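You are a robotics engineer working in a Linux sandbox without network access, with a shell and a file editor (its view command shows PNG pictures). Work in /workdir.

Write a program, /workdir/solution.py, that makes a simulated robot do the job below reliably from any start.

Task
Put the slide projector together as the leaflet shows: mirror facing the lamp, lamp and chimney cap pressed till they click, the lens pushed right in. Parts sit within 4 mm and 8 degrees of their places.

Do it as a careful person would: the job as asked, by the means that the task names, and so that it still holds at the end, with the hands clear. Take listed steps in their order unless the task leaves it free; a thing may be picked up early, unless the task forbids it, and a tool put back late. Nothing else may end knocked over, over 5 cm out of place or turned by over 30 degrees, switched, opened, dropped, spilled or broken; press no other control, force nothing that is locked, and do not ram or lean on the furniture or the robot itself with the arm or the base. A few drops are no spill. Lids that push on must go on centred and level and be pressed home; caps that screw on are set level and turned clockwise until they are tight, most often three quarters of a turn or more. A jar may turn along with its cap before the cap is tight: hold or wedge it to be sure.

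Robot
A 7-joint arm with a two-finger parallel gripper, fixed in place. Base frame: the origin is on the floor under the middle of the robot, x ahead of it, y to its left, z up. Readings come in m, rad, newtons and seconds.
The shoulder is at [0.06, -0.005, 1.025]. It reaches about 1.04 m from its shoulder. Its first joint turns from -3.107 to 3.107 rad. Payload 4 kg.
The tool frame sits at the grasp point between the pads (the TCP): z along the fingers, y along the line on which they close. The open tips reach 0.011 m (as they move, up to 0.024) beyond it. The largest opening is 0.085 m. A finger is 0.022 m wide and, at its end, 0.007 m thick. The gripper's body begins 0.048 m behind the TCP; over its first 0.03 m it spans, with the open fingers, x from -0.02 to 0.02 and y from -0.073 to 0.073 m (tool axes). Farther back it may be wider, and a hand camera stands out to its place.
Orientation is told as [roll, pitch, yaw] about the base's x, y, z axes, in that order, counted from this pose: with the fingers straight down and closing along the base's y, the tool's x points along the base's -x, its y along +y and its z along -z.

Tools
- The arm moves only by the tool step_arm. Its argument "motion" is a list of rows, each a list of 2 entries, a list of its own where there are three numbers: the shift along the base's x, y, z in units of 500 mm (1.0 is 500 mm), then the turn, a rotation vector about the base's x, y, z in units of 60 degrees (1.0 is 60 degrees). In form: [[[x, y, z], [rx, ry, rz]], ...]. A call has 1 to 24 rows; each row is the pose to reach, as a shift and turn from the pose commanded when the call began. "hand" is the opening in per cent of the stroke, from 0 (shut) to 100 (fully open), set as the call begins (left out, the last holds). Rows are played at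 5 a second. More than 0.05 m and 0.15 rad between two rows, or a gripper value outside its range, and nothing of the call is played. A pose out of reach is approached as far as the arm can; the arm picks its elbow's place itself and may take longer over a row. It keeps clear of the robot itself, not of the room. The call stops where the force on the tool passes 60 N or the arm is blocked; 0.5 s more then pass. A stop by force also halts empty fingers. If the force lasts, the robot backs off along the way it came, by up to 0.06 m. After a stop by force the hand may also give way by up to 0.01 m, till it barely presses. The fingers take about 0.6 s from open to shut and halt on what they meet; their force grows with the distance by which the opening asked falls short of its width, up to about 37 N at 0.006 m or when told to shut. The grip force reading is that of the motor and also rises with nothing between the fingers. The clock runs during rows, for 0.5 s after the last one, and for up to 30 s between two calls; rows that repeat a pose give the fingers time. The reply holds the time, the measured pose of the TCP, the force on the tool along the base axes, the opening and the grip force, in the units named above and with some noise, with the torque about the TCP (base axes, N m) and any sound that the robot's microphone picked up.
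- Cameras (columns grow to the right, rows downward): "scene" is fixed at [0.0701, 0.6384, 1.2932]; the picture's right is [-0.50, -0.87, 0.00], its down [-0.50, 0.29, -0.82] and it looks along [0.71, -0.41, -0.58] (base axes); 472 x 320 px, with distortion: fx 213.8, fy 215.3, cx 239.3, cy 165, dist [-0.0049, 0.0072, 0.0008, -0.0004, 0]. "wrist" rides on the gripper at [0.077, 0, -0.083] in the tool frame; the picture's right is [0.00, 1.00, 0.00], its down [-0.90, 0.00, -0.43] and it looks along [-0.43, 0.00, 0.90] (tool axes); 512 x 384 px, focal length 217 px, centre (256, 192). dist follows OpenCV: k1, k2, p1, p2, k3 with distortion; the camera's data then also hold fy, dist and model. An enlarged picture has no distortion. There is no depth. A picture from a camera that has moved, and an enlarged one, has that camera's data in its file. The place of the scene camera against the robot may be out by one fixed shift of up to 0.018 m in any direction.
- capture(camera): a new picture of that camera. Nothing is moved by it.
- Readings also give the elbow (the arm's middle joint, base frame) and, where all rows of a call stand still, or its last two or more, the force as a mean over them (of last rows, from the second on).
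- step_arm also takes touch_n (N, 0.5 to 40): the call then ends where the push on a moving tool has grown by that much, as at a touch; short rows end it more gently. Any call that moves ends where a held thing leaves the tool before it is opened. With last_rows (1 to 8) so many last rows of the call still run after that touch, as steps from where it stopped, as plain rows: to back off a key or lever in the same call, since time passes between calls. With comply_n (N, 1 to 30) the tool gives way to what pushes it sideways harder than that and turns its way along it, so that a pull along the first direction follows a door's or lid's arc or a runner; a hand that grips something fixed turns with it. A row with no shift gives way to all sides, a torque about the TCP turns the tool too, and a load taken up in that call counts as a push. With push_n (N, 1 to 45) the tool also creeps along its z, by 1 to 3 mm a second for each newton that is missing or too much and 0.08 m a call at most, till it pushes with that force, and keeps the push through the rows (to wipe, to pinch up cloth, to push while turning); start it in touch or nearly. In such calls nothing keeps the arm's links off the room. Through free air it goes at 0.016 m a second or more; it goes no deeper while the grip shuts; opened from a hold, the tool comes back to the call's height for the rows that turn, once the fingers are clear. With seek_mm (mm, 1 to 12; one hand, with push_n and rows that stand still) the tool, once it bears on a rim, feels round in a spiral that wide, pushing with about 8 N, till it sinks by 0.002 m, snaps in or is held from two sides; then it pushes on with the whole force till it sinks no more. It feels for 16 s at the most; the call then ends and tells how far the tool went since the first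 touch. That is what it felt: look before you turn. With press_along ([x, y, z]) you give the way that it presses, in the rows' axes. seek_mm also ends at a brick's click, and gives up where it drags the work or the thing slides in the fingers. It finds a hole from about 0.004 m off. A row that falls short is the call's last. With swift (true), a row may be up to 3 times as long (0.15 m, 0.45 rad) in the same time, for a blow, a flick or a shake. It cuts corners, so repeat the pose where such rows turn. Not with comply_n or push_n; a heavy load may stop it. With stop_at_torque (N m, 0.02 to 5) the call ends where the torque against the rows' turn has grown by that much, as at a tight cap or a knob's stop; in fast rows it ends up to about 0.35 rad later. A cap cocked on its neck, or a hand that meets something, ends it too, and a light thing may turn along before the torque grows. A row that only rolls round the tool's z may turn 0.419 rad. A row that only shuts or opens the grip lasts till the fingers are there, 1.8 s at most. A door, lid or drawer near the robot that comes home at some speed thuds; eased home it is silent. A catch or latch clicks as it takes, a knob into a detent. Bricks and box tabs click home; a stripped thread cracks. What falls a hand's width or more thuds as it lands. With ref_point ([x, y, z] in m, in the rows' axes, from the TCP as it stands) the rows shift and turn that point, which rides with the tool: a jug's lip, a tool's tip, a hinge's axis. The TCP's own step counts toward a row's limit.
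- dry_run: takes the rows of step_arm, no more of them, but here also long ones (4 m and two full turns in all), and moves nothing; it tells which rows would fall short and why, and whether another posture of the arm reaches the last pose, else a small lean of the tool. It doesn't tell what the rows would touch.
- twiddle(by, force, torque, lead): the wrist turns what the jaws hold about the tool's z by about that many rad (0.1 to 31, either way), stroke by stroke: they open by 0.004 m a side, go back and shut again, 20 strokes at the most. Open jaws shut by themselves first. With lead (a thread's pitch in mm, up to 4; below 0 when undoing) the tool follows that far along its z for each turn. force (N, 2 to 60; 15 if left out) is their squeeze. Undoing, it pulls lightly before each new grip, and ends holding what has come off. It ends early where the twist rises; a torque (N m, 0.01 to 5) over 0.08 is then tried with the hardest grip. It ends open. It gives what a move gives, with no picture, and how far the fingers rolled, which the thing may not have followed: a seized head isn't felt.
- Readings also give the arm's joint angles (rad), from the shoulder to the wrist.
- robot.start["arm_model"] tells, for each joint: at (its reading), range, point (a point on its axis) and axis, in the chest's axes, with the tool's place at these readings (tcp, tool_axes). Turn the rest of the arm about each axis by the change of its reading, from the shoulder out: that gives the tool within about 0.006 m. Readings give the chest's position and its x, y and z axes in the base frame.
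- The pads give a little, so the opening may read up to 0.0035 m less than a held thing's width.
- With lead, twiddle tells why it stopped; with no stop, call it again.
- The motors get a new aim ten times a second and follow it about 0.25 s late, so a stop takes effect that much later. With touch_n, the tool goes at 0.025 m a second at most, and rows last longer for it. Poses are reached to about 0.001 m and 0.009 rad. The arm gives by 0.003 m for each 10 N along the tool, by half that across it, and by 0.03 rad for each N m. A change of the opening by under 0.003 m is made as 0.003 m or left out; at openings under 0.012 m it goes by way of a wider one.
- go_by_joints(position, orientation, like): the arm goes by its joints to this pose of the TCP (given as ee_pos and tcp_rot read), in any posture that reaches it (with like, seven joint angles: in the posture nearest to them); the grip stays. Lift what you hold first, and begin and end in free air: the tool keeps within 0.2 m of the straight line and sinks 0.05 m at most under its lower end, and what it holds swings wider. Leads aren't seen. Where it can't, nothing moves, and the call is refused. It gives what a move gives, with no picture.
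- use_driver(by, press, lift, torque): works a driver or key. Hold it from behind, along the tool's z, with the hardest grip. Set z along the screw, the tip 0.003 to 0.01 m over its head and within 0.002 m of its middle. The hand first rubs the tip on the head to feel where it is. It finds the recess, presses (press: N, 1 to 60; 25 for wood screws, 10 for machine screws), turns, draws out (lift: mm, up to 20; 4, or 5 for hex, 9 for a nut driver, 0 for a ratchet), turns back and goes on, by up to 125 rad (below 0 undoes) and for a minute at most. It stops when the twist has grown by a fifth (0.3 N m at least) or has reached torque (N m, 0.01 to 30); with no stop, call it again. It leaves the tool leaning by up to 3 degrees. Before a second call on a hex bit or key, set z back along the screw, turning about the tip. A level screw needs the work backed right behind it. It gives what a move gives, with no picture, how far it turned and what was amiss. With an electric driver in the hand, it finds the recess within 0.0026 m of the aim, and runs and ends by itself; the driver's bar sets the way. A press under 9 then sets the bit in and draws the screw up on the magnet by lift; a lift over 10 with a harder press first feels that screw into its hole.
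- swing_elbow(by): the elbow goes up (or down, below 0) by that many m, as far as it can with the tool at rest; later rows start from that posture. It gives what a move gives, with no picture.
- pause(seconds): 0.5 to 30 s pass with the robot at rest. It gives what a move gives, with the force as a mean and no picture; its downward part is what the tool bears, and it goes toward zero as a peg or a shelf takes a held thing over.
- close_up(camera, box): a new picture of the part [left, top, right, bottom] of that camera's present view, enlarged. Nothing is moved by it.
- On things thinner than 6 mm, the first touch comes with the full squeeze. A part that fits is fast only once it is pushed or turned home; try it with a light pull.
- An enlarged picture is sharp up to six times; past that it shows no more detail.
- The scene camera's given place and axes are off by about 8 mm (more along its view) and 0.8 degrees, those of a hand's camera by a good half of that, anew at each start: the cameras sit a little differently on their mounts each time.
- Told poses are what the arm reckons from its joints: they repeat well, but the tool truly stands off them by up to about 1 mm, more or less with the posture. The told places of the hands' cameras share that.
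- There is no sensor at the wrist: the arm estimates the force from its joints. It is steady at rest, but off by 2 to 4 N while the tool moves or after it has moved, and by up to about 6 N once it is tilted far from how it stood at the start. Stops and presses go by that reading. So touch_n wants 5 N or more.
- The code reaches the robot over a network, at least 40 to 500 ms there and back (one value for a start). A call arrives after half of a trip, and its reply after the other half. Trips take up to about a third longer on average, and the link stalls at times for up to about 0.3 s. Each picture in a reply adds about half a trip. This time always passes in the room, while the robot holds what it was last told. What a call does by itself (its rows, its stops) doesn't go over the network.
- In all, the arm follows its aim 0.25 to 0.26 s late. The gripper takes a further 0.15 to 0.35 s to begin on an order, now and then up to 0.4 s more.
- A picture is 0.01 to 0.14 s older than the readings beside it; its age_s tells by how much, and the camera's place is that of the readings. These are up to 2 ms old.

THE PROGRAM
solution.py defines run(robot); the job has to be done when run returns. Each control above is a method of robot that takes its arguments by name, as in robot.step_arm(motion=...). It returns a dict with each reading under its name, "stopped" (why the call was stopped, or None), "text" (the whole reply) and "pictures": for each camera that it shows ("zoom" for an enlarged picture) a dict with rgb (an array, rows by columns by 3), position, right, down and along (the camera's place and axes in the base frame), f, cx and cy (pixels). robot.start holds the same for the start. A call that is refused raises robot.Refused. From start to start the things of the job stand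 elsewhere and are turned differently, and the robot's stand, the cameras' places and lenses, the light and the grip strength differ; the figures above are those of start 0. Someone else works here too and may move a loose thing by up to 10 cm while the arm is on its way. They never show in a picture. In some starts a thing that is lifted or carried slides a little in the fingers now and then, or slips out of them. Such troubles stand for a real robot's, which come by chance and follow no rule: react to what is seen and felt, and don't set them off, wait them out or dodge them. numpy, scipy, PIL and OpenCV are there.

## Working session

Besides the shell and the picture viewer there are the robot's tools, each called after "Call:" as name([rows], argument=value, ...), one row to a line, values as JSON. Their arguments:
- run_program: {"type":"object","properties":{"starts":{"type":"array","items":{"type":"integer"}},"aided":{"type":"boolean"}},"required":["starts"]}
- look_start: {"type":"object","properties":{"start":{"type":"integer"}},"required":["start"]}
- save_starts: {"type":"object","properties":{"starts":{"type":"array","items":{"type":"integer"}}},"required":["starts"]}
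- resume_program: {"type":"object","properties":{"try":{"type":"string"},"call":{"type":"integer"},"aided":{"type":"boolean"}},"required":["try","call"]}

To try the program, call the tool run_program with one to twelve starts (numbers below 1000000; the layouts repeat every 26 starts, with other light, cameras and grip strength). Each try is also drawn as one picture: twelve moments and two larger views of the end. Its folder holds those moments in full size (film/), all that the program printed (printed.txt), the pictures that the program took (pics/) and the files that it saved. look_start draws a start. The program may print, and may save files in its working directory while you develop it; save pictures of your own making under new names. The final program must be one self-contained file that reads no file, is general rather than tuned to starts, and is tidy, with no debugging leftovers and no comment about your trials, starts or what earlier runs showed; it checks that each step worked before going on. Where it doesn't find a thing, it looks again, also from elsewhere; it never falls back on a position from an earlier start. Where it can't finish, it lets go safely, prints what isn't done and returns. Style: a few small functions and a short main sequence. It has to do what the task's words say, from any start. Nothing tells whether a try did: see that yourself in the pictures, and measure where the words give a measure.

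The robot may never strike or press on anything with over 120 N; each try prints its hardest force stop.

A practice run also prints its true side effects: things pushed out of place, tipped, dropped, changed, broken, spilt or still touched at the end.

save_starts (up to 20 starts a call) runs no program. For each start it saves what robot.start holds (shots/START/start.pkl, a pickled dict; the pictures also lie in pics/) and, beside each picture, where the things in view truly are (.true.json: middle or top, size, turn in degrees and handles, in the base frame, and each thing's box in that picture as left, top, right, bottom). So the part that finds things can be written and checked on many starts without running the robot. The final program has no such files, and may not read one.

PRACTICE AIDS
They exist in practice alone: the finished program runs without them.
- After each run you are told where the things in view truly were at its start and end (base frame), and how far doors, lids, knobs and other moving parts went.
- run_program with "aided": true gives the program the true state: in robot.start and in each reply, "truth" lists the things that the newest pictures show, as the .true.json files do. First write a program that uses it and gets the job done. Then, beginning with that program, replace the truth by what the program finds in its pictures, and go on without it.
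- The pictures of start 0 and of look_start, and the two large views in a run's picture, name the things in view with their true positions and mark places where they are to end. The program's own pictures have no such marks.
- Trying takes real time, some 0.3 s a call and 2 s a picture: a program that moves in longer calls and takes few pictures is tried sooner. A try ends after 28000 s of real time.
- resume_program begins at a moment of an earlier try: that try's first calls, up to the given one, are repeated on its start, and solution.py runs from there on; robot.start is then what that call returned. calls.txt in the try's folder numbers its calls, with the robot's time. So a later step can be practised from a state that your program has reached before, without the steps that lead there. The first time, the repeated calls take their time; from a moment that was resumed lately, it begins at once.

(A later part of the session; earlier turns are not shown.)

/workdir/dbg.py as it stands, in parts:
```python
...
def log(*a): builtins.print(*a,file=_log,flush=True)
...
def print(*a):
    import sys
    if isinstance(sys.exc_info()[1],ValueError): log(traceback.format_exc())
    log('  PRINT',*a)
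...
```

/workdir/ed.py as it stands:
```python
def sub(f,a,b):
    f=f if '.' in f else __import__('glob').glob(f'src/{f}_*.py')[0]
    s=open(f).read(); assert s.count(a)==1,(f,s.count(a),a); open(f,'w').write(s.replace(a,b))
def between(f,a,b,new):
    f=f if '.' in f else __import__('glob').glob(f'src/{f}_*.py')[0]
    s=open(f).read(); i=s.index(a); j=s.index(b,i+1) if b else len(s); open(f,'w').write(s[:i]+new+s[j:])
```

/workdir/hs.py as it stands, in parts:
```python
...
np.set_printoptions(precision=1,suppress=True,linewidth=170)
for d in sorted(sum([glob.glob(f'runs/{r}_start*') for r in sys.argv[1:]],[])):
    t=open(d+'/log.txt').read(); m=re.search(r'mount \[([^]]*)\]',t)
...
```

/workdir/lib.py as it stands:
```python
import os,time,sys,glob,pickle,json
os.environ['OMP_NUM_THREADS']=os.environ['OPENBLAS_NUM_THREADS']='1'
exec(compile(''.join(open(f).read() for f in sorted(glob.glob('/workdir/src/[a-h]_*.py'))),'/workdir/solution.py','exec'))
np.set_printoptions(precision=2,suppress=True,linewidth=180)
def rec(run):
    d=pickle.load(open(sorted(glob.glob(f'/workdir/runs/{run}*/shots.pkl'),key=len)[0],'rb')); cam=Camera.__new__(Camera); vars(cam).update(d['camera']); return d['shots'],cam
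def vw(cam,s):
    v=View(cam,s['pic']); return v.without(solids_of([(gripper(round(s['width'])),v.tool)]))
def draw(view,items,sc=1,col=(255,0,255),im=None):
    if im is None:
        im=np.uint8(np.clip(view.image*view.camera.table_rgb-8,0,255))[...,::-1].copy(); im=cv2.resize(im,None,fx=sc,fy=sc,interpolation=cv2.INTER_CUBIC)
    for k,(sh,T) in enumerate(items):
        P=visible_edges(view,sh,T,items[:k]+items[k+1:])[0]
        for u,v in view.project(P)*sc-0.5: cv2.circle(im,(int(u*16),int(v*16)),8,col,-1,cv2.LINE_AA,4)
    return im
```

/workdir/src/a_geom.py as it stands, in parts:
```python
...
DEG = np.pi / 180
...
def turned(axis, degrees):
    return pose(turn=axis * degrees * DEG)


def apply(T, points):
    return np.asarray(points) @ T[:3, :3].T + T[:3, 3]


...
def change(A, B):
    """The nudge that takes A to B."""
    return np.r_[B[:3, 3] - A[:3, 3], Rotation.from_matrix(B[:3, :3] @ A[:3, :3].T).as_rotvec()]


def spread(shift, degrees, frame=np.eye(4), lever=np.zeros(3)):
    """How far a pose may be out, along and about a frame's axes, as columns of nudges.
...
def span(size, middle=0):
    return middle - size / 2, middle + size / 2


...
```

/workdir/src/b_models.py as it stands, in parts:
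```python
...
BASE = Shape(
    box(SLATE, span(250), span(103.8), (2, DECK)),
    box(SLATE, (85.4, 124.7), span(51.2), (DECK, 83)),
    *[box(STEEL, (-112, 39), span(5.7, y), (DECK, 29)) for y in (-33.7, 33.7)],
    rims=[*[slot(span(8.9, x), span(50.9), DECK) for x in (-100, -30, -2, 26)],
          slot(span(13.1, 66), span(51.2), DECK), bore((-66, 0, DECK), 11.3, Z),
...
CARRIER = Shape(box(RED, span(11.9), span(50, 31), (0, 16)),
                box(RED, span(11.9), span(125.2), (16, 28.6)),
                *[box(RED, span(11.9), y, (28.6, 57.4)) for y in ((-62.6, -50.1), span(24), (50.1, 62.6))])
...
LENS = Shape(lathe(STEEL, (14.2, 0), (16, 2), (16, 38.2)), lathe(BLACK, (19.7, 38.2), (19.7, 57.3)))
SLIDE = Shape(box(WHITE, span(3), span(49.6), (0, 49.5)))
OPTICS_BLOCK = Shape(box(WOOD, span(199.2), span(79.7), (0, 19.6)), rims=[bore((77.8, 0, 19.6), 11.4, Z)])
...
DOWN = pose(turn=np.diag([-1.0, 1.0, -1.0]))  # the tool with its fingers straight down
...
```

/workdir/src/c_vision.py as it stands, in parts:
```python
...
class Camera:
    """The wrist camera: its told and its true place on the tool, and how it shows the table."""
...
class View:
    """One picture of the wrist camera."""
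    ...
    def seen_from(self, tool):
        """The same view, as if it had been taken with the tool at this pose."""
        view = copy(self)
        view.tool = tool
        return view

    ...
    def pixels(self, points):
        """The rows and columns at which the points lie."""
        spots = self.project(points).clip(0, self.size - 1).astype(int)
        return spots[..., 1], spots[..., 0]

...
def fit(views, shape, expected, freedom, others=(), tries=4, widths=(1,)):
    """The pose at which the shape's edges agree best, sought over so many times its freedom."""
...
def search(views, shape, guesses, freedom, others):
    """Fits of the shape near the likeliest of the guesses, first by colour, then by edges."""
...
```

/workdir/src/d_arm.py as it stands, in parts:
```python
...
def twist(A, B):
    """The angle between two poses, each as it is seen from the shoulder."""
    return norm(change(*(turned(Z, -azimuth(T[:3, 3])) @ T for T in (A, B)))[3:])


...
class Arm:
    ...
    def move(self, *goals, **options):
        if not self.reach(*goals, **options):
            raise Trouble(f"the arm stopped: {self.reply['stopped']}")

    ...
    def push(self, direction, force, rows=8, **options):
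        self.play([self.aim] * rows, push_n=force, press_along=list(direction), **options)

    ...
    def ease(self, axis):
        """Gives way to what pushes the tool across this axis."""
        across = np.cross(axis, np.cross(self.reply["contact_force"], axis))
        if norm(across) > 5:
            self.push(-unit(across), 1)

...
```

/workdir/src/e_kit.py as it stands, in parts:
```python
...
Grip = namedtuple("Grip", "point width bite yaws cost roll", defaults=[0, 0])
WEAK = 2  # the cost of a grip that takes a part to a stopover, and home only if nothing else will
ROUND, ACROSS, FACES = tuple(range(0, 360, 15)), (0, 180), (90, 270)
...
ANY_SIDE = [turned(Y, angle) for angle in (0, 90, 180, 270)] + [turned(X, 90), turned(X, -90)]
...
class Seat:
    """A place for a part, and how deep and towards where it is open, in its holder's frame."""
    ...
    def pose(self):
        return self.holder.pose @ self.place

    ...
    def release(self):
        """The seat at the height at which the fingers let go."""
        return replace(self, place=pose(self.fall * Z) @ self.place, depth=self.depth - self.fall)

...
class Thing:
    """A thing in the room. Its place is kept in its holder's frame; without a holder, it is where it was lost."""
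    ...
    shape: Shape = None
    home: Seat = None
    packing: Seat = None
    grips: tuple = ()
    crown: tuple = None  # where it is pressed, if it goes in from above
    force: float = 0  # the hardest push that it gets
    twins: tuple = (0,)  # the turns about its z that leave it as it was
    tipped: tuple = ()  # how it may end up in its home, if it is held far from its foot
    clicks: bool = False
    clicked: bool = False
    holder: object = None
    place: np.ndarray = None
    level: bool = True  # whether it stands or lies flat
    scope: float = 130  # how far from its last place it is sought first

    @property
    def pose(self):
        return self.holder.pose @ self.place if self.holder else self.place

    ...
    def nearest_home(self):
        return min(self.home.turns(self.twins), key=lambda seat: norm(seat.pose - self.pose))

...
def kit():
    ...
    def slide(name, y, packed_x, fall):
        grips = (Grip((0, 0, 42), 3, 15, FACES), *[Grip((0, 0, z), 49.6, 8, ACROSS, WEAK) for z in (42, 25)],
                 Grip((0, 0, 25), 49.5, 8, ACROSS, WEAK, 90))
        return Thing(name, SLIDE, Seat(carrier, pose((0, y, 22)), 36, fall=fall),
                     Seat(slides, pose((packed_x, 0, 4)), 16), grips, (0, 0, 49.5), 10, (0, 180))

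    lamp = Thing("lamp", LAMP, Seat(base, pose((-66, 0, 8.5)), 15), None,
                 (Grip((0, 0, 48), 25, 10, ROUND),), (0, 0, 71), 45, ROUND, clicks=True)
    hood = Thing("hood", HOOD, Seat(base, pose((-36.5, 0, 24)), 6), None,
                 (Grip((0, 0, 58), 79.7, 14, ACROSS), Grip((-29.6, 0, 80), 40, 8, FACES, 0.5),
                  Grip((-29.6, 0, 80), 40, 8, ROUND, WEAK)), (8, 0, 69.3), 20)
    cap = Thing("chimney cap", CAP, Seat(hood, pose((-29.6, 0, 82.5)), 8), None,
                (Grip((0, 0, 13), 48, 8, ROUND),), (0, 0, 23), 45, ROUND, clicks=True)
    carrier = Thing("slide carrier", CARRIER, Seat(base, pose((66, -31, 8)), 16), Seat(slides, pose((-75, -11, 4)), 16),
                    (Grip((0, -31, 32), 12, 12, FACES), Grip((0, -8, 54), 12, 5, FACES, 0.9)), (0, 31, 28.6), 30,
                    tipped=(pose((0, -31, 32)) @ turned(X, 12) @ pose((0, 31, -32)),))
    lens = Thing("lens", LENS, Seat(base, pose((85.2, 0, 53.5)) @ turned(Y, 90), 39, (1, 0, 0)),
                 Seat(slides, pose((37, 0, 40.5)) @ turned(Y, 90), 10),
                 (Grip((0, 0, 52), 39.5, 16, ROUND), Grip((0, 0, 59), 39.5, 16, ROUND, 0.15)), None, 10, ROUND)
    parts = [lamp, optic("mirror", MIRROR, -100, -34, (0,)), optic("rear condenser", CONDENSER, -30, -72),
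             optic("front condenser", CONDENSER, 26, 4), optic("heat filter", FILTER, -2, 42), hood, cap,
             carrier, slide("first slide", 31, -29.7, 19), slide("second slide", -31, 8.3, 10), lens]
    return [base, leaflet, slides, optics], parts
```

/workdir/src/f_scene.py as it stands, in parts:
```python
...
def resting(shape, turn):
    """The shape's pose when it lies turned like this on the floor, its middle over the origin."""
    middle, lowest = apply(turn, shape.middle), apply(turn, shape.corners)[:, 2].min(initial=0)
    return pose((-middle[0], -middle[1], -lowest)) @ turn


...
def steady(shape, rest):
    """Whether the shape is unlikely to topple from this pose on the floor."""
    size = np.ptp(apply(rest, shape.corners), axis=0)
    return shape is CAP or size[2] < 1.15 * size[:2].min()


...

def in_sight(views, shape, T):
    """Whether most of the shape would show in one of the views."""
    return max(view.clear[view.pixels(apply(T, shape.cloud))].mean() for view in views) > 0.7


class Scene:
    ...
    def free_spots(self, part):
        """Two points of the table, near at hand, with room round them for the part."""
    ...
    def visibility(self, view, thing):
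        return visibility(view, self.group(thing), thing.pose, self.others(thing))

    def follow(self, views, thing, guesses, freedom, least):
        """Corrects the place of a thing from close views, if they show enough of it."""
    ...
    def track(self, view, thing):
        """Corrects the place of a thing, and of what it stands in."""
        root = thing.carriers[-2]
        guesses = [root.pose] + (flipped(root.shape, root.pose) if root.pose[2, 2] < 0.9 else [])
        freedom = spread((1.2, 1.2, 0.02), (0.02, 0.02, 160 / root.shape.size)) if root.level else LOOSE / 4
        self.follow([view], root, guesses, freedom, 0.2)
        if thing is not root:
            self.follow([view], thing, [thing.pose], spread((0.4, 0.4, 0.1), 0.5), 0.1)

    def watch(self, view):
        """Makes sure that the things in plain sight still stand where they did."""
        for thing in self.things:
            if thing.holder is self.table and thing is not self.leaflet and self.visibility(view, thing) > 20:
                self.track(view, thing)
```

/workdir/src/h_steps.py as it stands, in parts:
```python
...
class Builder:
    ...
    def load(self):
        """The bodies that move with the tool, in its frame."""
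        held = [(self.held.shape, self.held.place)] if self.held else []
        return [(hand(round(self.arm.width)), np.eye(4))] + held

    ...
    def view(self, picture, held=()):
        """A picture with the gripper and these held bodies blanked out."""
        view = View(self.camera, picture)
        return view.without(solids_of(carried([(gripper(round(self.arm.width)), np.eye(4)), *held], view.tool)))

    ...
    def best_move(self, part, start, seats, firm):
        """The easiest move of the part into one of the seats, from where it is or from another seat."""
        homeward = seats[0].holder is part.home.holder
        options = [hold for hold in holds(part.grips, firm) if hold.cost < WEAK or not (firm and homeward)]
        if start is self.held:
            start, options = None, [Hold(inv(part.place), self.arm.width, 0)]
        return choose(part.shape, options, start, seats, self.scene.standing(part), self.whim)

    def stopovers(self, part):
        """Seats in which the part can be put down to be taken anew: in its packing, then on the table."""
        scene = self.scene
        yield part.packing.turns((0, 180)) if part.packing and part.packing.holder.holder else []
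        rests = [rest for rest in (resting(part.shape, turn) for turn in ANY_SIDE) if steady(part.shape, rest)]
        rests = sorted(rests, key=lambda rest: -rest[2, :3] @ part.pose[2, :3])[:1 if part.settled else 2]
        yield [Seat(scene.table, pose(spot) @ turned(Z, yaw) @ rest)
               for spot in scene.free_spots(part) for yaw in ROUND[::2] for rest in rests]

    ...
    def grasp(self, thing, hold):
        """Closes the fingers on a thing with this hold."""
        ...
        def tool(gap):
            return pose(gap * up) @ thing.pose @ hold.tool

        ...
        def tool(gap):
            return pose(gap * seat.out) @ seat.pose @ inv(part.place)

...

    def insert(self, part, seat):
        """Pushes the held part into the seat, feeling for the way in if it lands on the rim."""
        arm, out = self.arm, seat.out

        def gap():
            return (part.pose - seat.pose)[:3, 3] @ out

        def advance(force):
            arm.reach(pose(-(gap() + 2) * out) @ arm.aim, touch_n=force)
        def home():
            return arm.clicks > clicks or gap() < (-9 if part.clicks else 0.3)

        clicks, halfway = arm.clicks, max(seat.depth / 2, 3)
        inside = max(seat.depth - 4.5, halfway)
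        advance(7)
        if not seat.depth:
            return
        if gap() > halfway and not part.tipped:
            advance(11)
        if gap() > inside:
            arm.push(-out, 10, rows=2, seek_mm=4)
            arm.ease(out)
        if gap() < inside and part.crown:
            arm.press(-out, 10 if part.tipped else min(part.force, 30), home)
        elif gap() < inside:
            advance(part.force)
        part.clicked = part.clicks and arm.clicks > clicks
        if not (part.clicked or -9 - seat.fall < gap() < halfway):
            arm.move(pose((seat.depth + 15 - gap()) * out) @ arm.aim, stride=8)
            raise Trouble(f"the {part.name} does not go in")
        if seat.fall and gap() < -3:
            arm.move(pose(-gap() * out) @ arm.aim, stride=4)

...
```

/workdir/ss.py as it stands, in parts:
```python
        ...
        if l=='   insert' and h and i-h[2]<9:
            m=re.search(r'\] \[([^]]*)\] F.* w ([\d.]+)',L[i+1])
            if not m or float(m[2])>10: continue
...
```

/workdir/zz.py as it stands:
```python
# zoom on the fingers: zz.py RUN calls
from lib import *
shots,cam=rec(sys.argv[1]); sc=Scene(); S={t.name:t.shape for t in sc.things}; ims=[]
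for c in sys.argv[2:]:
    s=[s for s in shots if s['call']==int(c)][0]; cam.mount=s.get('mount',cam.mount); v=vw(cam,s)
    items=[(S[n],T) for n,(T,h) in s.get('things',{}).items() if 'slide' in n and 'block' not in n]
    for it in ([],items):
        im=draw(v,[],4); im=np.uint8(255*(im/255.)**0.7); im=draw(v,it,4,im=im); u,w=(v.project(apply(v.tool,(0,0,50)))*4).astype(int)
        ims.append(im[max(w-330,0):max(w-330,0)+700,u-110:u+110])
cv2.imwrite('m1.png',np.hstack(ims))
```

```bash
cd /workdir && awk '/== slide carrier/{p=1} /== first slide/{p=0} p' runs/044_start169/log.txt | grep -v "pic$" | awk '/   put/{q=1} /TROUBLE|INSTALLED/{print; q=0} q' | grep -vE "seen (base|slide block|optics)|fit .* (base|slide block|optics block)" | sed 's/ J \[.*\]//' | cut -c1-210 | head -110
```

```text
   put
  #192 466.0s 13 [522.8  -3.1 933.7] [  0.   0. 178.] F [-0.2  0.4  0.3] w 12.1
      fit 0.66 [-1.5 -0.4 -0.5 -0.  -0.3 -0.2] 91 slide carrier
    hold slide carrier slid [-3.1 -2.  -0. ] err [ 1.8  1.6 -0.4] 0.5] yaw -0.3 tilt 0.2/0
  #194 474.4s 4 touch_n=14 [523.7  -4.4 815.5] [  0.   0. 178.] F [-0.7 -0.1  1.3] w 12.1
      fit 0.71 [-1.8 -0.5  0.2 -0.  -0.3 -0.1] 176 slide carrier
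    hold slide carrier slid [-3.3 -1.2 -0.5] err [1.6 0.7 0.7] -0.7] yaw 0.1 tilt 0.2/0
  #196 477.3s 2 touch_n=8 [523.6  -4.5 812.5] [  0.   0. 178.] F [-0.3 -0.4  0.7] w 12.1
   insert
  #197 478.8s 2 touch_n=7 [524.2  -4.5 806.4] [  0.   1. 178.] F [0.3 0.2 0.3] w 12.1 stopped in row 1: the force on the tool changed by as much as was asked; the commanded pose now lies on the row's line, as f
  #198 484.1s 2 push_n=10 seek_mm=4 [522.4  -3.9 791.1] [  0.   9. 178.] F [-1.  -0.8  3.6] w 12.1 stopped in row 2: it sank and bears again, or is held from two sides; the commanded pose is now the measured on
  #199 486.5s 8 push_n=10 [522.4  -3.9 791. ] [  0.  10. 178.] F [-2.6 -1.1  9.1] w 12.1
   /insert [0.7 3.5 9.3]
  #200 488.6s 2 hand=30.6 [522.3  -3.9 791. ] [  0.   9. 178.] F [ 0.4 -0.1  1.1] w 26.0
  #201 490.4s 5 [522.4  -3.6 826.8] [  0.   9. 178.] F [ 0.1  0.3 -0.4] w 26.0
   /put 
   inspect
      fit 0.50 [ 0.8 -0.   2.8 -0.1 -5.2  0.3] 151 slide carrier
      fit 0.51 [-0.2 -0.6  0.5 -0.7 -3.1 -0.2] 151 slide carrier
      fit 0.71 [ 1.2 -0.2 -1.7 -0.1  0.3  0.1] 145 slide carrier
    seen slide carrier err [ 1.6 -1.5 -0.6] yaw -0.0 tilt 11.7/12 0.8s
  #203 496.4s 15 [528.   -4.7 932.5] [-10.   2.  99.] F [ 1.1 -0.1  0.8] w 26.0
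  #205 500.0s 11 [527.6  -4.4 932.2] [  0.  10. 179.] F [ 1.  -0.7  1. ] w 26.0
  #207 503.7s 11 [528.2  -5.1 932.5] [  10.    2. -100.] F [ 0.2 -0.2  0.5] w 26.0
      fit 0.57 [  7.3  -0.1   5.3  -0.2 -11.3   0.1] 792 slide carrier
      fit 0.60 [  7.4  -0.2   1.7  -0.4 -11.7   0.1] 792 slide carrier
      fit 0.61 [ 1.4  0.  -1.5  0.1  0.5  0.2] 792 slide carrier
    seen slide carrier err [ 2.  -1.3 -0.6] yaw 0.0 tilt 11.3/12 3.0s
   /inspect 
  !! TROUBLE the slide carrier sits askew
   put
  #235 588.6s 4 [545.8  -4.1 964.1] [ -0.   0. 178.] F [-1.3  0.3 -0.6] w 12.1
      fit 0.56 [-2.6 -0.8  0.1  0.4 -1.2 -0.2] 118 slide carrier
    hold slide carrier slid [-2.4 -1.2 -1.5] err [0.4 0.6 1.6] -1.6] yaw 0.2 tilt 0.8/1
  #237 597.2s 4 touch_n=14 [546.6  -4.9 846.6] [  0.   1. 178.] F [ 0.3 -0.3 -0.4] w 12.1
      fit 0.62 [-1.3 -0.8 -0.5  0.5 -0.3 -0.2] 245 slide carrier
    hold slide carrier slid [-2.9 -1.6 -0.8] err [1.8 1.  0.3] -0.2] yaw 0.2 tilt 1.1/1
  #239 600.0s 2 touch_n=8 [546.7  -4.9 842.5] [  0.   0. 178.] F [-0.6 -0.3 -0.8] w 12.1
   insert
  #240 601.3s 2 touch_n=7 [546.5  -4.6 837.5] [  0.   0. 178.] F [-0.7  0.1 -0.2] w 12.1 stopped in row 1: the force on the tool changed by as much as was asked; the commanded pose now lies on the row's line, a
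  #241 607.0s 2 push_n=10 seek_mm=4 [542.5  -3.8 826.6] [  0.  10. 177.] F [-0.7 -0.3  0.1] w 12.1 stopped in row 2: it sank and bears again, or is held from two sides; the commanded pose is now the measured on
  #242 609.4s 8 push_n=10 [542.4  -4.  825.8] [  0.  10. 177.] F [-4.  -0.4  8.4] w 12.1
   /insert [3.3 5.2 9.3]
  #243 611.8s 2 hand=18.9 [542.2  -3.9 825.8] [  0.  10. 177.] F [-1.2 -0.5  0.1] w 16.1
  #244 613.6s 5 [542.4  -4.1 861. ] [  0.  10. 177.] F [-0.3 -0.6 -0.8] w 16.1
   /put 
   inspect
      fit 0.39 [ 0.   0.1  0.5 -0.1 -0.3 -0.3] 160 slide carrier
      fit 0.42 [ 0.   0.  -0.4 -0.2 -0.5 -0.3] 160 slide carrier
      fit 0.50 [ 0.3  0.1  0.2  0.1  1.1 -0.3] 162 slide carrier
    seen slide carrier err [-2.6 -1.   0.4] yaw -0.3 tilt 10.9/12 0.9s
  #246 618.8s 11 [527.6  -4.1 934.6] [-10.   2.  99.] F [ 0.4 -1.2  0.4] w 16.1
  #248 622.5s 11 [527.4  -4.1 934.8] [  1.  10. 179.] F [-0.2  0.   0.7] w 16.1
  #250 626.2s 11 [527.2  -4.1 934.8] [  10.    2. -100.] F [-0.4  0.1  0.9] w 16.1
      fit 0.56 [ 10.8  -0.1   6.1  -0.3 -11.4  -0.3] 800 slide carrier
      fit 0.28 [ 0.1 -0.3 -0.3 -0.6 -0.1 -0.4] 782 slide carrier
      fit 0.56 [ 4.8  0.2 -1.   0.1  0.6 -0.3] 799 slide carrier
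    seen slide carrier err [ 1.7 -1.  -0.8] yaw -0.3 tilt 11.4/12 2.8s
   /inspect 
  !! TROUBLE the slide carrier sits askew
   put
  #278 710.9s 4 [545.4  -4.9 965.9] [  0.  -0. 178.] F [ 0.3  0.7 -0.8] w 12.1
      fit 0.52 [-3.2 -1.3  0.   0.8 -1.3 -0.2] 118 slide carrier
    hold slide carrier slid [-3.1 -1.4 -1.5] err [0.5 0.6 1.5] -1.5] yaw 0.5 tilt 1.3/1
  #280 719.4s 4 touch_n=14 [547.1  -4.8 848.6] [  1.   1. 178.] F [ 0.6 -1.1  0.5] w 12.1
      fit 0.62 [-2.6 -1.3 -0.2  0.9 -0.8 -0.2] 248 slide carrier
    hold slide carrier slid [-3.3 -1.6 -2.1] err [1.1 0.7 1.9] -1.8] yaw 0.4 tilt 0.7/1
  #282 722.1s 2 touch_n=8 [547.2  -4.6 844.8] [  1.   1. 178.] F [0.3 0.4 0.9] w 12.1
   insert
  #283 723.5s 2 touch_n=7 [548.   -4.8 838.7] [  1.   1. 178.] F [-0.1 -0.8  0. ] w 12.1 stopped in row 1: the force on the tool changed by as much as was asked; the commanded pose now lies on the row's line, a
  #284 730.4s 2 push_n=10 seek_mm=4 [540.6  -6.5 827.6] [ -0.   8. 178.] F [-0.5  0.3  0.8] w 12.1 stopped in row 2: it sank and bears again, or is held from two sides; the commanded pose is now the measured on
  #285 732.8s 8 push_n=10 [540.9  -6.3 827.5] [ -0.   8. 178.] F [-3.5  0.4 12.2] w 12.1
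   /insert [1.  4.1 7.3]
  #286 734.8s 2 hand=23.6 [540.6  -6.3 827.5] [ -0.   8. 178.] F [ 0.6 -0.1  0.3] w 20.1
  #287 736.6s 5 [541.   -7.1 862.9] [ -0.   8. 178.] F [ 0.  -0.3 -1. ] w 20.1
   /put 
   inspect
      fit 0.41 [ 0.5 -0.6 -0.8 -0.1  1.4 -0. ] 164 slide carrier
      fit 0.41 [-0.  -0.3  0.1  0.1 -0.2  0.1] 160 slide carrier
      fit 0.67 [ 3.1 -0.6 -0.7 -0.1 -0.1  0.2] 176 slide carrier
    seen slide carrier err [ 1.6 -0.9  0.4] yaw 0.3 tilt 12.0/12 0.8s
  #289 741.8s 11 [529.7  -5.8 933.8] [-10.   2.  99.] F [ 0.2 -0.4  0.2] w 20.1
  #291 745.4s 11 [529.5  -6.2 934. ] [ -0.  10. 180.] F [0.2 0.1 0.2] w 20.1
  #293 749.1s 11 [529.3  -6.1 934.3] [  10.    2. -100.] F [-0.3  0.  -0.1] w 20.1
      fit 0.29 [ 0.5 -0.3 -1.   0.2 -0.5  0.3] 739 slide carrier
      fit 0.26 [ 0.2 -0.2  0.4  0.1 -0.3  0.2] 780 slide carrier
      fit 0.57 [ 2.6 -0.2 -1.5  0.1  0.3  0.3] 815 slide carrier
    seen slide carrier err [ 1.3 -0.7 -0.3] yaw 0.5 tilt 11.6/12 2.5s
   /inspect 
  !! TROUBLE the slide carrier sits askew
   put
  #321 832.3s 4 [544.9  -5.3 964.3] [ -0.   0. 178.] F [ 0.3  0.4 -0.2] w 12.1
      fit 0.55 [-2.7 -1.5 -0.2  1.1 -1.3 -0.2] 119 slide carrier
    hold slide carrier slid [-2.4 -2.2 -1.2] err [0.3 1.2 1.1] 1.1] yaw -0.4 tilt 1.5/1
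  #323 840.8s 4 touch_n=14 [547.   -4.9 846.2] [  1.   1. 178.] F [ 0.3 -0.6  1.6] w 12.1
      fit 0.62 [-2.2 -1.5 -0.1  1.1 -0.7 -0.2] 249 slide carrier
    hold slide carrier slid [-2.4 -1.5 -1.1] err [0.6 0.6 1. ] 1. ] yaw -0.4 tilt 0.6/1
  #325 843.5s 2 touch_n=8 [546.9  -4.8 842.4] [  1.   1. 178.] F [-0.9 -0.9  0.1] w 12.1
   insert
  #326 845.0s 2 touch_n=7 [547.4  -4.3 836.6] [  1.   1. 178.] F [-1.  -0.8 -0.2] w 12.1 stopped in row 1: the force on the tool changed by as much as was asked; the commanded pose now lies on the row's line, a
  #327 850.3s 2 push_n=10 seek_mm=4 [541.4  -4.1 825.6] [  1.  10. 178.] F [-0.4 -1.7  0.4] w 12.1 stopped in row 2: it sank and bears again, or is held from two sides; the commanded pose is now the measured on
  #328 852.7s 8 push_n=10 [541.6  -4.1 825.6] [  1.  10. 178.] F [-2.6 -1.9  7.9] w 12.1
   /insert [2.  4.5 9.1]
  #329 854.6s 2 hand=18.9 [541.4  -3.9 825.5] [  1.  10. 178.] F [-0.6 -0.9  0.7] w 16.1
  #330 856.4s 5 [541.7  -3.2 860.8] [  1.  10. 178.] F [-0.5  0.8  0.2] w 16.1
   /put 
   inspect
      fit 0.42 [-0.1  0.   0.2  0.1 -1.   0.2] 160 slide carrier
      fit 0.43 [ 0.3 -0.2  0.9 -0.1 -0.3  0.2] 162 slide carrier
      fit 0.67 [ 3.2 -0.3 -2.3  0.   1.1 -0. ] 150 slide carrier
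```

```bash
cd /workdir && grep -B3 "hold second slide" runs/042_start148/log.txt | cut -c1-120; grep -B3 "hold first slide" runs/041_start147/log.txt | cut -c1-120
```

```text
      fit 0.42 [ 0.2  0.3  0.1 -1.2  0.4  0.5] 201 slide carrier
    seen slide carrier err [-0.6 -1.2 -0.4] yaw -0.0 tilt 0.7/0 0.2s
      fit 0.63 [ 1.2 -0.4  0.7  0.3  0.4 -0.1] 43 second slide
    hold second slide slid [-0.5  0.2 -0.5] err [ 1.6 -0.5  1.2] 1.2] yaw -0.3 tilt 0.1/1
  #279 631.2s 3 touch_n=14 [631.5 176.9 867.5] [-0.  0. 38.] F [ 1.9 -1.  -0.6] w 2.7 J [ 0.4  0.8  0.2  1.2 -0.2  1.2 -
  #280 pic
      fit 0.58 [ 1.7 -0.4 -0.8  0.2  0.7 -0.2] 87 second slide
    hold second slide slid [ 0.2  0.3 -0.1] err [ 1.2 -0.6 -0.7] 0.7] yaw -0.1 tilt 0.8/0
      fit 0.46 [-0.  0.  0. -0. -0.  0.] 130 slide carrier
    seen slide carrier err [ 1.7 -0.1 -0.8] yaw 0.2 tilt 0.3/0 0.2s
      fit 0.35 [ 1.7  0.4  2.7 -0.1  0.8  0.4] 52 first slide
    hold first slide slid [-1.2 -0.9  6.5] err [ 2.6  1.4 -3.8] 3.9] yaw -0.4 tilt 1.5/2
  #222 538.0s 3 touch_n=14 [733.8  56.6 871.3] [  -0.   -1. -102.] F [ 0.8 -0.3  2.6] w 2.9 J [-0.1  1.1 -0.6  0.7  0.5 
  #223 pic
      fit 0.38 [1.9 0.  1.9 0.4 0.5 0.4] 105 first slide
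    hold first slide slid [-1.3 -0.1  7.2] err [ 3.   0.2 -5.4] 5.4] yaw -0.5 tilt 0.4/1
```

```bash
cd /workdir && python3 zz.py 042_start148 280 && cp m1.png a.png && python3 zz.py 041_start147 223 && python3 -c "
import cv2,numpy as np
a,b=cv2.imread('a.png'),cv2.imread('m1.png'); h=min(len(a),len(b)); cv2.imwrite('m1.png',np.hstack([a[:h],b[:h]]))"
```

```text
(no output)
```

View /workdir/m1.png

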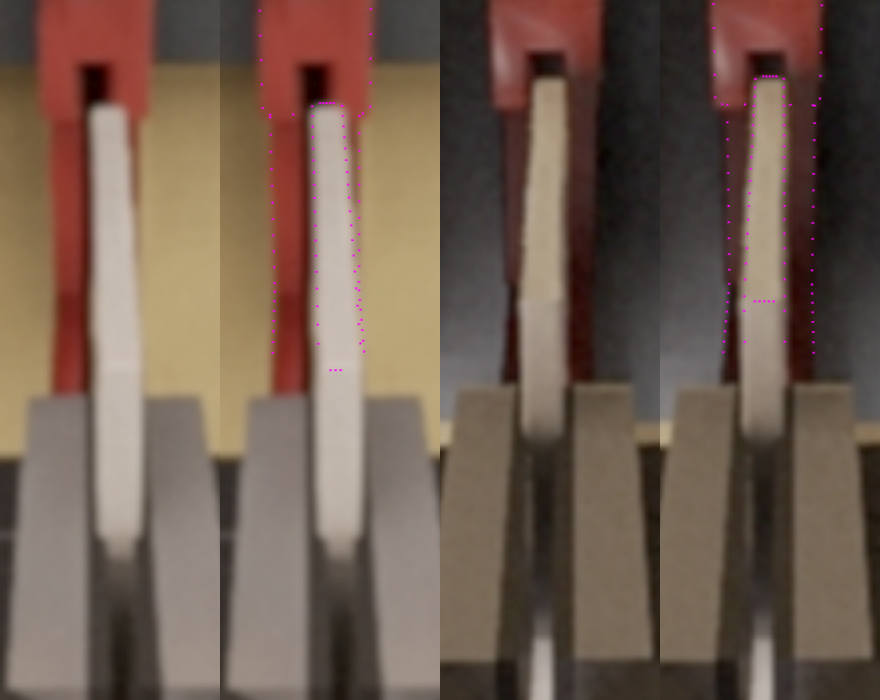

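```bash
cd /workdir && cat > t30.py <<'E'
# replay in-hand fits of slides/carrier with other priors; error of the foot relative to the base's error in the same look
from lib import *
data=[]
for f in sorted(glob.glob('runs/04[0-24]*/shots.pkl')+glob.glob('runs/03[69]*/shots.pkl')):
    d=pickle.load(open(f,'rb')); S=d['shots']; cam=Camera.__new__(Camera); vars(cam).update(d['camera'])
    for i,s in enumerate(S):
        for what,exp,res,agr,fr in s.get('fits',[])[:1]:
            if what in('first slide','second slide','slide carrier') and s['pic']['f']>230 and s['things'].get(what,(0,0))[1]=='arm' and s['width']<14 and S[i-1]['pic']['f']<230:
                v=[vw(cam,q).seen_from(np.eye(4)) for q in (S[i-1],s)]; tool=View(cam,s['pic']).tool
                sh=CARRIER if 'carr' in what else SLIDE; m=apply(tool@res,sh.middle)
                c=[t for t in s['truth'] if t['name']==('slide carrier' if sh is CARRIER else 'mountain slide')]; b=[t for t in s['truth'] if t['name']=='projector base']
                if not c or not b or norm(m-np.array(b[0]['centre'])*1e3)>160: continue
                t=min(c,key=lambda t:norm(np.array(t['centre'])*1e3-m)); true=apply(inv(tool),np.array(t['centre'])*1e3)
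                eb=(apply(s['things']['base'][0],BASE.middle)-np.array(b[0]['centre'])*1e3)@tool[:3,:3]
                row=[apply(exp,sh.middle)-true-eb]
                for kx,kz in ((1,1),(0.5,1),(0.3,1),(0.5,1.6)):
                    r=fit(v,sh,exp,fr*[kx,1,kz,1,1,1],widths=(1,3),tries=2); row.append(apply(r.pose,sh.middle)-true-eb)
                data.append((sh is CARRIER,f[5:-10],t['tilt'],row))
pickle.dump(data,open('t30.pkl','wb'))
for k in (0,1):
    A=np.array([r[3] for r in data if r[0]==k]); print(len(A)); print(np.hstack([A.mean(0),A.std(0),np.percentile(abs(A),95,axis=0)]))
E
time python3 t30.py
```

```text
116
[[-0.05 -0.01  0.26  0.94  0.54  2.13  1.76  1.07  4.51]
 [ 0.8  -0.   -0.44  0.77  0.47  1.8   2.    0.89  2.43]
 [ 0.51 -0.    0.15  0.84  0.47  1.93  1.82  0.9   3.15]
 [ 0.36 -0.    0.43  0.87  0.48  2.01  1.82  0.9   3.33]
 [ 0.46  0.    0.4   0.88  0.47  1.43  1.87  0.89  2.95]]
65
[[ 0.04  0.02  0.9   1.05  0.47  0.81  1.95  0.77  1.89]
 [ 0.17 -0.05  0.6   0.78  0.34  0.54  1.62  0.69  1.54]
 [ 0.04 -0.06  0.67  0.9   0.35  0.6   1.78  0.72  1.58]
 [-0.06 -0.05  0.72  0.97  0.35  0.7   1.84  0.65  1.98]
 [ 0.04 -0.04  0.67  0.89  0.36  0.62  1.77  0.72  1.78]]
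real	1m49.645s
user	1m43.213s
sys	0m5.187s
```

```bash
cd /workdir && sed -e "s/for kx,kz in .*/for wd,ht,kx,kz in ((50.2,50,1,1),(50.8,50,1,1),(50.4,50,0.8,1.4),(50.4,50.5,0.8,1.4)):/" -e "s/r=fit(v,sh,exp/r=fit(v,Shape(box(WHITE,span(3),span(wd),span(ht,24.75))),exp/" -e "s/,'slide carrier') and s/) and s/" -e "s/for k in (0,1)/for k in (0,)/" t30.py > t31.py; time python3 t31.py
```

```text
116
[[-0.05 -0.01  0.26  0.94  0.54  2.13  1.76  1.07  4.51]
 [ 0.4   0.   -0.03  0.83  0.47  1.38  1.83  0.87  2.39]
 [ 0.28  0.01 -0.35  0.91  0.47  1.65  1.88  0.88  2.88]
 [ 0.33  0.   -0.22  0.95  0.47  2.04  1.79  0.86  2.82]
 [ 0.24  0.    0.08  0.96  0.47  1.67  1.89  0.9   2.74]]
real	1m3.606s
user	0m59.743s
sys	0m3.501s
```

```bash
cd /workdir && grep -h "INSTALLED slide carrier" runs/04*/log.txt runs/03[69]*/log.txt | sed 's/.*\[//; s/\].*//' | awk '{printf "%s ",$3}'; echo; awk '/== slide carrier/{p=1} /== second slide/{p=0} p' runs/040_start110/log.txt | grep -v "pic$" | awk '/   insert/{q=1} /TROUBLE|INSTALLED/{print; q=0} q' | grep -vE "seen (base|slide block|optics)|fit .* (base|slide block|optics block)" | sed 's/ J \[.*\]//' | cut -c1-170 | head -24;  grep "seen slide carrier" runs/040_start110/log.txt | sed 's/.*tilt//' | awk '{printf "%s ",$1}'
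```

```text
0.3 5. 0.3 0.2 0.2 0.3 0.3 0.3 0.3 0.1 0.1 0.4 0.3 0.4 0.2 0.2 0.3 0.3 0.6 0.1 0.3 0.2 0.2 0.2 0.2 0.4 0.3 0.3 0.1 0.1 0.2 0.2 0.2 0.2 0.3 0.3 2.1 0.3 0.3 0.2 0.4 0.2 0.2 0.3 0.4 0.6 0.6 0.4 0.2 0.1 0.1 0.2 0.4 0.1 0.5 0.2 0.9 0.6 0.2 0.2 
   insert
  #205 486.6s 2 touch_n=7 [628.  127.1 805.9] [   0.   -0. -147.] F [-0.7 -0.5 -1.6] w 12.1 stopped in row 1: the force on the tool changed by as much as was asked; the c
  #206 489.0s 8 push_n=10 [628.6 127.8 797. ] [   0.   -1. -147.] F [2.3 1.3 5.3] w 12.1
  #207 491.3s 8 push_n=10 [628.8 127.9 791.4] [   0.   -1. -147.] F [0.3 1.2 9.2] w 12.1
   /insert [1.3 0.1 0.4]
  #208 493.3s 2 hand=30.6 [628.7 127.7 791.4] [   0.   -1. -147.] F [-1.3 -0.2  0.3] w 26.0
  #209 495.0s 5 [627.  126.9 825.8] [   0.   -1. -147.] F [-1.5  0.  -1.6] w 26.0
   /put 
   inspect
      fit 0.55 [-0.1 -0.2  0.9 -2.7  4.2  0.2] 153 slide carrier
      fit 0.52 [-0.  -0.1  2.1 -1.3  2.2  0.2] 149 slide carrier
    seen slide carrier err [-0.5  0.  -4.7] yaw 0.2 tilt 5.2/12 0.5s
   /inspect 
  INSTALLED slide carrier [2.3 0.7 5. ] False
  !! TROUBLE the arm stopped: stopped in row 3: the force on the tool changed by as much as was asked; the commanded pose now lies on the row's line, as far along as the 
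   insert
  #250 588.3s 2 touch_n=7 [ 481.8 -252.6  799.6] [   0.    0. -175.] F [-2.8  1.3  5.5] w 2.9
  #251 590.6s 8 push_n=10 [ 481.9 -252.7  799.5] [   0.    0. -175.] F [-4.4  2.3 10.5] w 2.9
   /insert [358.6 -26.2  27.3]
  #252 592.5s 2 hand=19.8 [ 482.2 -253.   799.4] [   0.    0. -175.] F [-1.3  0.4 -0.6] w 16.7
  #253 594.3s 5 [ 481.2 -252.7  834.8] [   0.    0. -175.] F [ 0.1  0.  -2.2] w 16.7
   /put 
   plan first slide True (49.6, 1.0, array([ 0.,  0., -1.]), 'slide carrier', np.float64(1.0)) 0.3s
   pick
0.2/0 0.4/0 5.2/12 0.5/12 0.4/12 0.7/12 0.2/0 0.2/0 0.4/0 0.4/0 0.2/0 0.7/0 0.3/0 
```

```bash
cd /workdir && cat > sk.py <<'E'
# all seeks: part, shift (tool axes), turn (tool axes, deg), stop text, outcome
from lib import *
import re
def P(l):
    m=re.search(r'\[([^]]*)\] \[([^]]*)\] F',l); return pose(np.array(m[1].split(),float),Rotation.from_euler('xyz',np.array(m[2].split(),float),degrees=True).as_matrix())@DOWN
np.set_printoptions(precision=1)
for d in sorted(sum([glob.glob(f'runs/{r}_start*') for r in sys.argv[2:]],[])):
    L=open(d+'/log.txt').read().split('\n')
    for i,l in enumerate(L):
        if l.startswith('=='): part=l[3:].split('(')[0].strip()
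        if 'seek_mm' in l and sys.argv[1] in part:
            A,B=P(L[i-1]),P(l); c=change(A,B); R=A[:3,:3]
            end=next(x for x in L[i:] if '/insert' in x or 'TROUBLE' in x)
            w=re.search(r' w ([\d.]+)',l)[1]
            print(d[5:].replace('_start',':'),part[:6],w,c[:3]@R,(c[3:]@R/DEG).round(),l.split('row')[-1][3:26],end.strip()[-22:].replace('/insert',''))
E
python3 sk.py ' slide' 039 040 041 042 044; python3 sk.py 'carrier' 039 040 041 042 044
```

```text
039:79 second 2.8 [-5.3  2.9 23.9] [2. 3. 1.]  it sank and bears agai nsert [ 2.2 13.3  3.7]
039:85 first  2.9 [-0.9 -0.9 29. ] [ 0.  5. -0.]  it sank and bears agai  [1.4 6.5 4.4]
040:110 first  49.9 [ 3.7 -0.7 33.1] [-2.  0. -0.]  it sank and bears agai  [2.8 4.4 1.6]
040:110 second 2.9 [-0.7 -0.8 25.5] [-1.  4.  0.]  it sank and bears agai nsert [ 1.9 11.4  3.5]
040:87 first  2.7 [ 3.2  4.4 31.4] [ 1. -1. -1.]  it sank and bears agai  [3.  5.6 1.7]
040:88 first  2.7 [ 1.4  3.  30.1] [1. 3. 1.]  it sank and bears agai  [3.5 5.1 3.1]
040:95 first  2.7 [ 3.3 -2.1 31.5] [ 0.  1. -0.]  it sank and bears agai  [3.3 5.1 0.7]
040:96 first  2.9 [ 4.1  0.4 31. ] [-0.  1. -1.]  it sank and bears agai  [3.  5.6 0.4]
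041:131 second 3.0 [ 1.9  0.9 26.1] [-0. -1.  1.]  it sank and bears agai nsert [ 8.  12.2  1.6]
041:136 first  2.9 [-1.   3.5 36.9] [0. 0. 0.]  it sank and bears agai nsert [ 2.7 18.8  0.4]
042:140 first  2.7 [ 0.2  4.1 32.4] [ 1.  1. -1.]  it sank and bears agai nsert [ 2.7 18.9  0.7]
042:140 second 2.7 [-1.9  3.5 28.1] [ 0.  3. -1.]  it sank and bears agai  [2.4 8.7 2.3]
042:148 first  2.7 [ 0.6  3.9 32.2] [ 1. -0. -1.] 261 590.9s 2 push_n=10  nsert [ 3.  13.7  0.7]
042:158 first  2.9 [-5.9 -0.1 34.4] [-1.  0. -0.]  it sank and bears agai nsert [ 3.1 19.2  0.2]
042:160 first  2.7 [ 1.6  1.9 31.7] [-0. -1.  0.]  it sank and bears agai nsert [ 1.  18.6  0.8]
042:161 first  2.8 [ 3.8 -2.3 31.9] [0. 0. 0.]  it sank and bears agai nsert [ 2.8 18.5  0.5]
042:161 second 2.8 [-2.6 -3.5 27.3] [-1.  1.  0.]  it sank and bears agai  [2.8 9.4 1.4]
044:167 first  2.7 [ 2.3  3.  30.1] [1. 0. 0.] 230 555.5s 2 push_n=10  nsert [ 3.5 13.9  0.5]
044:167 second 2.7 [ 3.3  0.3 26. ] [0. 0. 0.]  it sank and bears agai nsert [ 3.  10.   0.2]
044:168 first  2.7 [11.1  1.6 32.1] [ 1.  2. -1.]  it sank and bears agai nsert [ 4.8 19.2  2.7]
044:177 second 2.9 [-0.4  0.3  1.5] [ 0. -0. -1.] 232 592.7s 2 push_n=10  d slide does not go in
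044:177 second 2.9 [ 0.8 -1.   1.5] [-0.  0.  1.] 253 659.9s 2 push_n=10  d slide does not go in
044:177 second 2.9 [-2.5 -2.6  0.6] [-0. -1. -0.] 274 724.5s 2 push_n=10  d slide does not go in
041:138 slide  11.8 [-2.9  0.8 14.2] [ 0.  1. -0.]  it sank and bears agai  [1.8 0.9 2.3]
042:163 slide  12.1 [-2.1  0.4 14.4] [-0.  1.  0.]  it sank and bears agai nsert [ 2.3 -1.2  0.9]
044:164 slide  12.0 [-1.9  1.1 13.8] [0. 0. 0.]  it sank and bears agai nsert [ 1.7 -1.2  0.8]
044:169 slide  12.1 [-2.1 -0.5 15.3] [0. 8. 0.]  it sank and bears agai  [0.7 3.5 9.3]
044:169 slide  12.1 [-4.  -0.7 10.9] [-0. 10.  1.]  it sank and bears agai  [3.3 5.2 9.3]
044:169 slide  12.1 [-7.5  1.8 11. ] [1. 7. 0.]  it sank and bears agai  [1.  4.1 7.3]
044:169 slide  12.1 [-6.2 -0.2 10.9] [-0.  9.  0.]  it sank and bears agai  [2.  4.5 9.1]
044:169 slide  12.1 [-1.2  0.3 14.1] [-0. -1. -0.]  it sank and bears agai nsert [ 2.8 -0.5  0.8]
```

```bash
cd /workdir && cat > e27.py <<'E'
from ed import *
sub('b','span(3), span(49.6), (0, 49.5)','span(3), span(50.2), (0, 50)')
sub('e','''(Grip((0, 0, 42), 3, 15, FACES), *[Grip((0, 0, z), 49.6, 8, ACROSS, WEAK) for z in (42, 25)],
                 Grip((0, 0, 25), 49.5, 8, ACROSS, WEAK, 90))''','''(Grip((0, 0, 42), 3, 15, FACES), *[Grip((0, 0, z), 50, 8, ACROSS, WEAK) for z in (42, 25)],
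                 Grip((0, 0, 25), 50, 8, ACROSS, WEAK, 90))''')
sub('e','pose((0, y, 22)), 36','pose((0, y, 21.6)), 36')
sub('e','grips, (0, 0, 49.5), 10','grips, (0, 0, 50), 10')
sub('f','''    """Whether most of the shape would show in one of the views."""
    return max(view.clear[view.pixels(apply(T, shape.cloud))].mean() for view in views) > 0.7''','''    """Whether this share of the shape would show in one of the views."""
    return max(view.clear[view.pixels(apply(T, shape.cloud))].mean() for view in views) > share''')
sub('f','def in_sight(views, shape, T):','def in_sight(views, shape, T, share=0.7):')
sub('f','''            if thing.holder is self.table and thing is not self.leaflet and self.visibility(view, thing) > 20:
''','''            if (thing.holder is self.table and thing is not self.leaflet
                    and in_sight([view], *thing.body, 0.4) and self.visibility(view, thing) > 20):
''')
sub('f','''            self.follow([view], thing, [thing.pose], spread((0.4, 0.4, 0.1), 0.5), 0.1)
''','''            guess, tilt = (thing.nearest_home.pose, 0.15) if thing.seated else (thing.pose, 0.5)
            self.follow([view], thing, [guess], spread((0.4, 0.4, 0.1), (tilt, 0.5, 0.5), guess), 0.1)
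''')
sub('h','''            arm.push(-out, 10, rows=2, seek_mm=4)
            arm.ease(out)
''','''            arm.push(-out, 10, rows=2, seek_mm=4)
            if part.tipped:
                self.straighten(part, seat)
            arm.ease(out)
''')
sub('h','''    def insert(self, part, seat):''','''    def straighten(self, part, seat):
        """Turns the held part about its foot till it is square with the seat."""
        foot = pose((*part.crown[:2], 0))
        square = pose((part.pose @ foot)[:3, 3], seat.pose[:3, :3]) @ inv(foot)
        self.arm.move(square @ inv(part.place), stride=4)

    def insert(self, part, seat):''')
E
python3 e27.py; cat mc.py; python3 - <<'E'
import glob,re,collections
c=collections.defaultdict(list)
for f in sorted(glob.glob('/workdir/runs/0[34]*/log.txt')):
    if '/043' in f: continue
    t=open(f).read(); ok='put together' in t
    for l in t.split('\n'):
        if l.startswith('=='): part=l[3:].split('(')[0].strip()
        if 'TROUBLE' in l and 'left the tool' in l: c[part].append(f.split('/')[3][1:].replace('_start',':')+('' if ok else '!'))
print(len(glob.glob('/workdir/runs/0[34]*/log.txt')))
for k,v in c.items(): print(k,*v)
E
```

```text
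# offline: drop parts flat at random and see whether the planner gets them home.  mc.py seed n names...
import pt; from pt import *
seed,n=int(sys.argv[1]),int(sys.argv[2]); names=sys.argv[3:]; import collections
def case(s,k,rng):
    sc=layout(s); sc.leaflet.settle(pose((0,0,0))@pose((max(sc.leaflet.pose[0,3],930),sc.leaflet.pose[1,3]-60,TABLE)),sc.table)
    for part in sc.parts[:k]: part.holder,part.place=part.home.holder,part.home.place
    part=sc.parts[k]; src=part.middle; dst=part.home.pose[:3,3]
    rests=[r for r in (resting(part.shape,t) for t in ANY_SIDE) if steady(part.shape,r)]
    while True:
        t=rng.uniform(0,1)**2; p=src+(dst-src)*t+rng.normal(0,70,3); p[2]=TABLE
        T=pose(p)@turned(Z,rng.uniform(0,360))@rests[rng.integers(len(rests))]
        if p[0]>450 and clearance([(part.shape,raised(T,0))],sc.standing(part))>-0.01: break
    part.settle(T,sc.table); part.level=True
    return sc,part
def solve(sc,part):
    b=Builder.__new__(Builder); b.scene=sc; b.arm=FakeArm(); b.whim=0; tag=''
    for rep in range(5):
        p=b.plan(part,True) or b.plan(part,False)
        if not p: return tag+' NONE'
        tag+=f' {p.hold.width:.0f}{getattr(p.seat.holder,"name","T")[0]}'
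        part.holder,part.place=p.seat.holder,p.seat.place
        if part.holder is part.home.holder: return tag
    return tag+' NONE'
if __name__=='__main__':
  for name in names:
    k=[p.name for p in Scene().parts].index(name); bad=[]; t0=time.time(); tags=collections.Counter()
    for i in range(n):
        rng=np.random.default_rng([seed,k,i]); s=int(rng.integers(26)); sc,part=case(s,k,rng); T=part.pose
        gap=min(clearance([(part.shape,raised(T,1)),],[o]) if False else o[0].distance(apply(inv(o[1])@T,part.shape.cloud)).min() for o in sc.standing(part))
        tag=solve(sc,part); tags[tag]+=1
        if 'NONE' in tag: bad.append(f'{i}:L{s} r{norm((apply(T,part.shape.middle)-SHOULDER)[:2]):.0f} g{gap:.0f}{tag[:-5]}')
    print(name,len(bad),'of',n,round(time.time()-t0),'s',bad,dict(tags.most_common(6)),flush=True)
118
front condenser 31:6 36:65 41:148!
rear condenser 32:49 44:172!
first slide 33:53! 33:53! 33:69 40:127! 40:127!
lamp 36:67 39:83 44:170 44:170
hood 39:80 39:84! 42:158
lens 39:85 40:88 44:164
heat filter 40:127!
slide carrier 44:170 44:172!
second slide 44:171
```

```bash
cd /workdir && cat > e28.py <<'E'
from ed import *
sub('e','''    clicks: bool = False
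''','''    stands: tuple = ()  # the turns in which it may be stood on the table, though not steadily
    clicks: bool = False
''')
between('e','    carrier = Thing(','    lens = Thing(','''    carrier = Thing("slide carrier", CARRIER, Seat(base, pose((66, -31, 8)), 16), Seat(slides, pose((-75, -11, 4)), 16),
                    (Grip((0, -31, 32), 12, 12, FACES), Grip((0, -8, 54), 12, 5, FACES, 0.9),
                     Grip((0, -8, 36.7), 41.4, 10, ACROSS, WEAK, 90)), (0, 31, 28.6), 30,
                    tipped=(pose((0, -31, 32)) @ turned(X, 12) @ pose((0, 31, -32)),), stands=(turned(X, -90),))
''')
sub('h','''[:1 if part.settled else 2]
''','''[:1 if part.settled else 2]
        rests += [resting(part.shape, turn) for turn in part.stands]
''')
E
python3 e28.py; timeout 550 python3 mc.py 1 12 'slide carrier'
```

```text
slide carrier 9 of 12 39 s ['0:L20 r604 g38', '1:L16 r706 g17', '2:L3 r460 g8', '3:L12 r479 g16', '4:L13 r705 g77', '5:L16 r621 g40', '6:L2 r565 g2', '8:L5 r724 g52', '11:L6 r407 g49'] {' NONE': 9, ' 41T 12b': 3}
```

```bash
cd /workdir && cat > e29.py <<'E'
from ed import *
between('h','    def stopovers(self, part):','    def grasp(self, thing, hold):','''    def stopovers(self, part):
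        """Seats in which the part can be put down to be taken anew: in its packing, on end, or flat on the table."""
        scene = self.scene
        yield part.packing.turns((0, 180)) if part.packing and part.packing.holder.holder else []
        flat = [turn for turn in ANY_SIDE if steady(part.shape, turn)]
        flat = sorted(flat, key=lambda turn: -turn[2, :3] @ part.pose[2, :3])[:1 if part.settled else 2]
        for turns in part.stands, flat:
            yield [Seat(scene.table, pose(spot) @ turned(Z, yaw) @ resting(part.shape, turn))
                   for spot in scene.free_spots(part) for yaw in ROUND[::2] for turn in turns]

    def best_stopover(self, part, seats, firm):
        """The easiest move to one of the seats, which are given with the cost of going on from them."""
        moves = [move._replace(cost=move.cost + onward + 3 * (move.hold.cost >= WEAK) * twist(part.pose, seat.pose))
                 for seat, onward in seats.items() if (move := self.best_move(part, part, [seat], firm))]
        return min(moves, key=lambda move: move.cost, default=None)

    def plan(self, part, firm):
        """The part's next move: home, or to a stopover from which it can get home, or at least to lie flat.

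        Unless the plan has to be firm, the grip may be slight and a flat part may go in half turned.
        """
        goals = part.home.release.turns((0,) if firm and part.twins != ROUND else part.twins)
        if move := self.best_move(part, part, goals, firm):
            return move
        for seats in self.stopovers(part):
            useful = {seat: 2 * move.cost for seat in seats if (move := self.best_move(part, seat, goals, firm))}
            if move := self.best_stopover(part, useful, firm):
                return move
            goals += useful
        return None if firm or part.settled else self.best_stopover(part, dict.fromkeys(seats, 0), firm)

''')
E
python3 e29.py; timeout 550 python3 mc.py 1 12 'slide carrier'
```

```text
slide carrier 1 of 12 64 s ['6:L2 r565 g2'] {' 41T 41T 12b': 7, ' 41T 12b': 3, ' 41T 41T 12s 12b': 1, ' NONE': 1}
```

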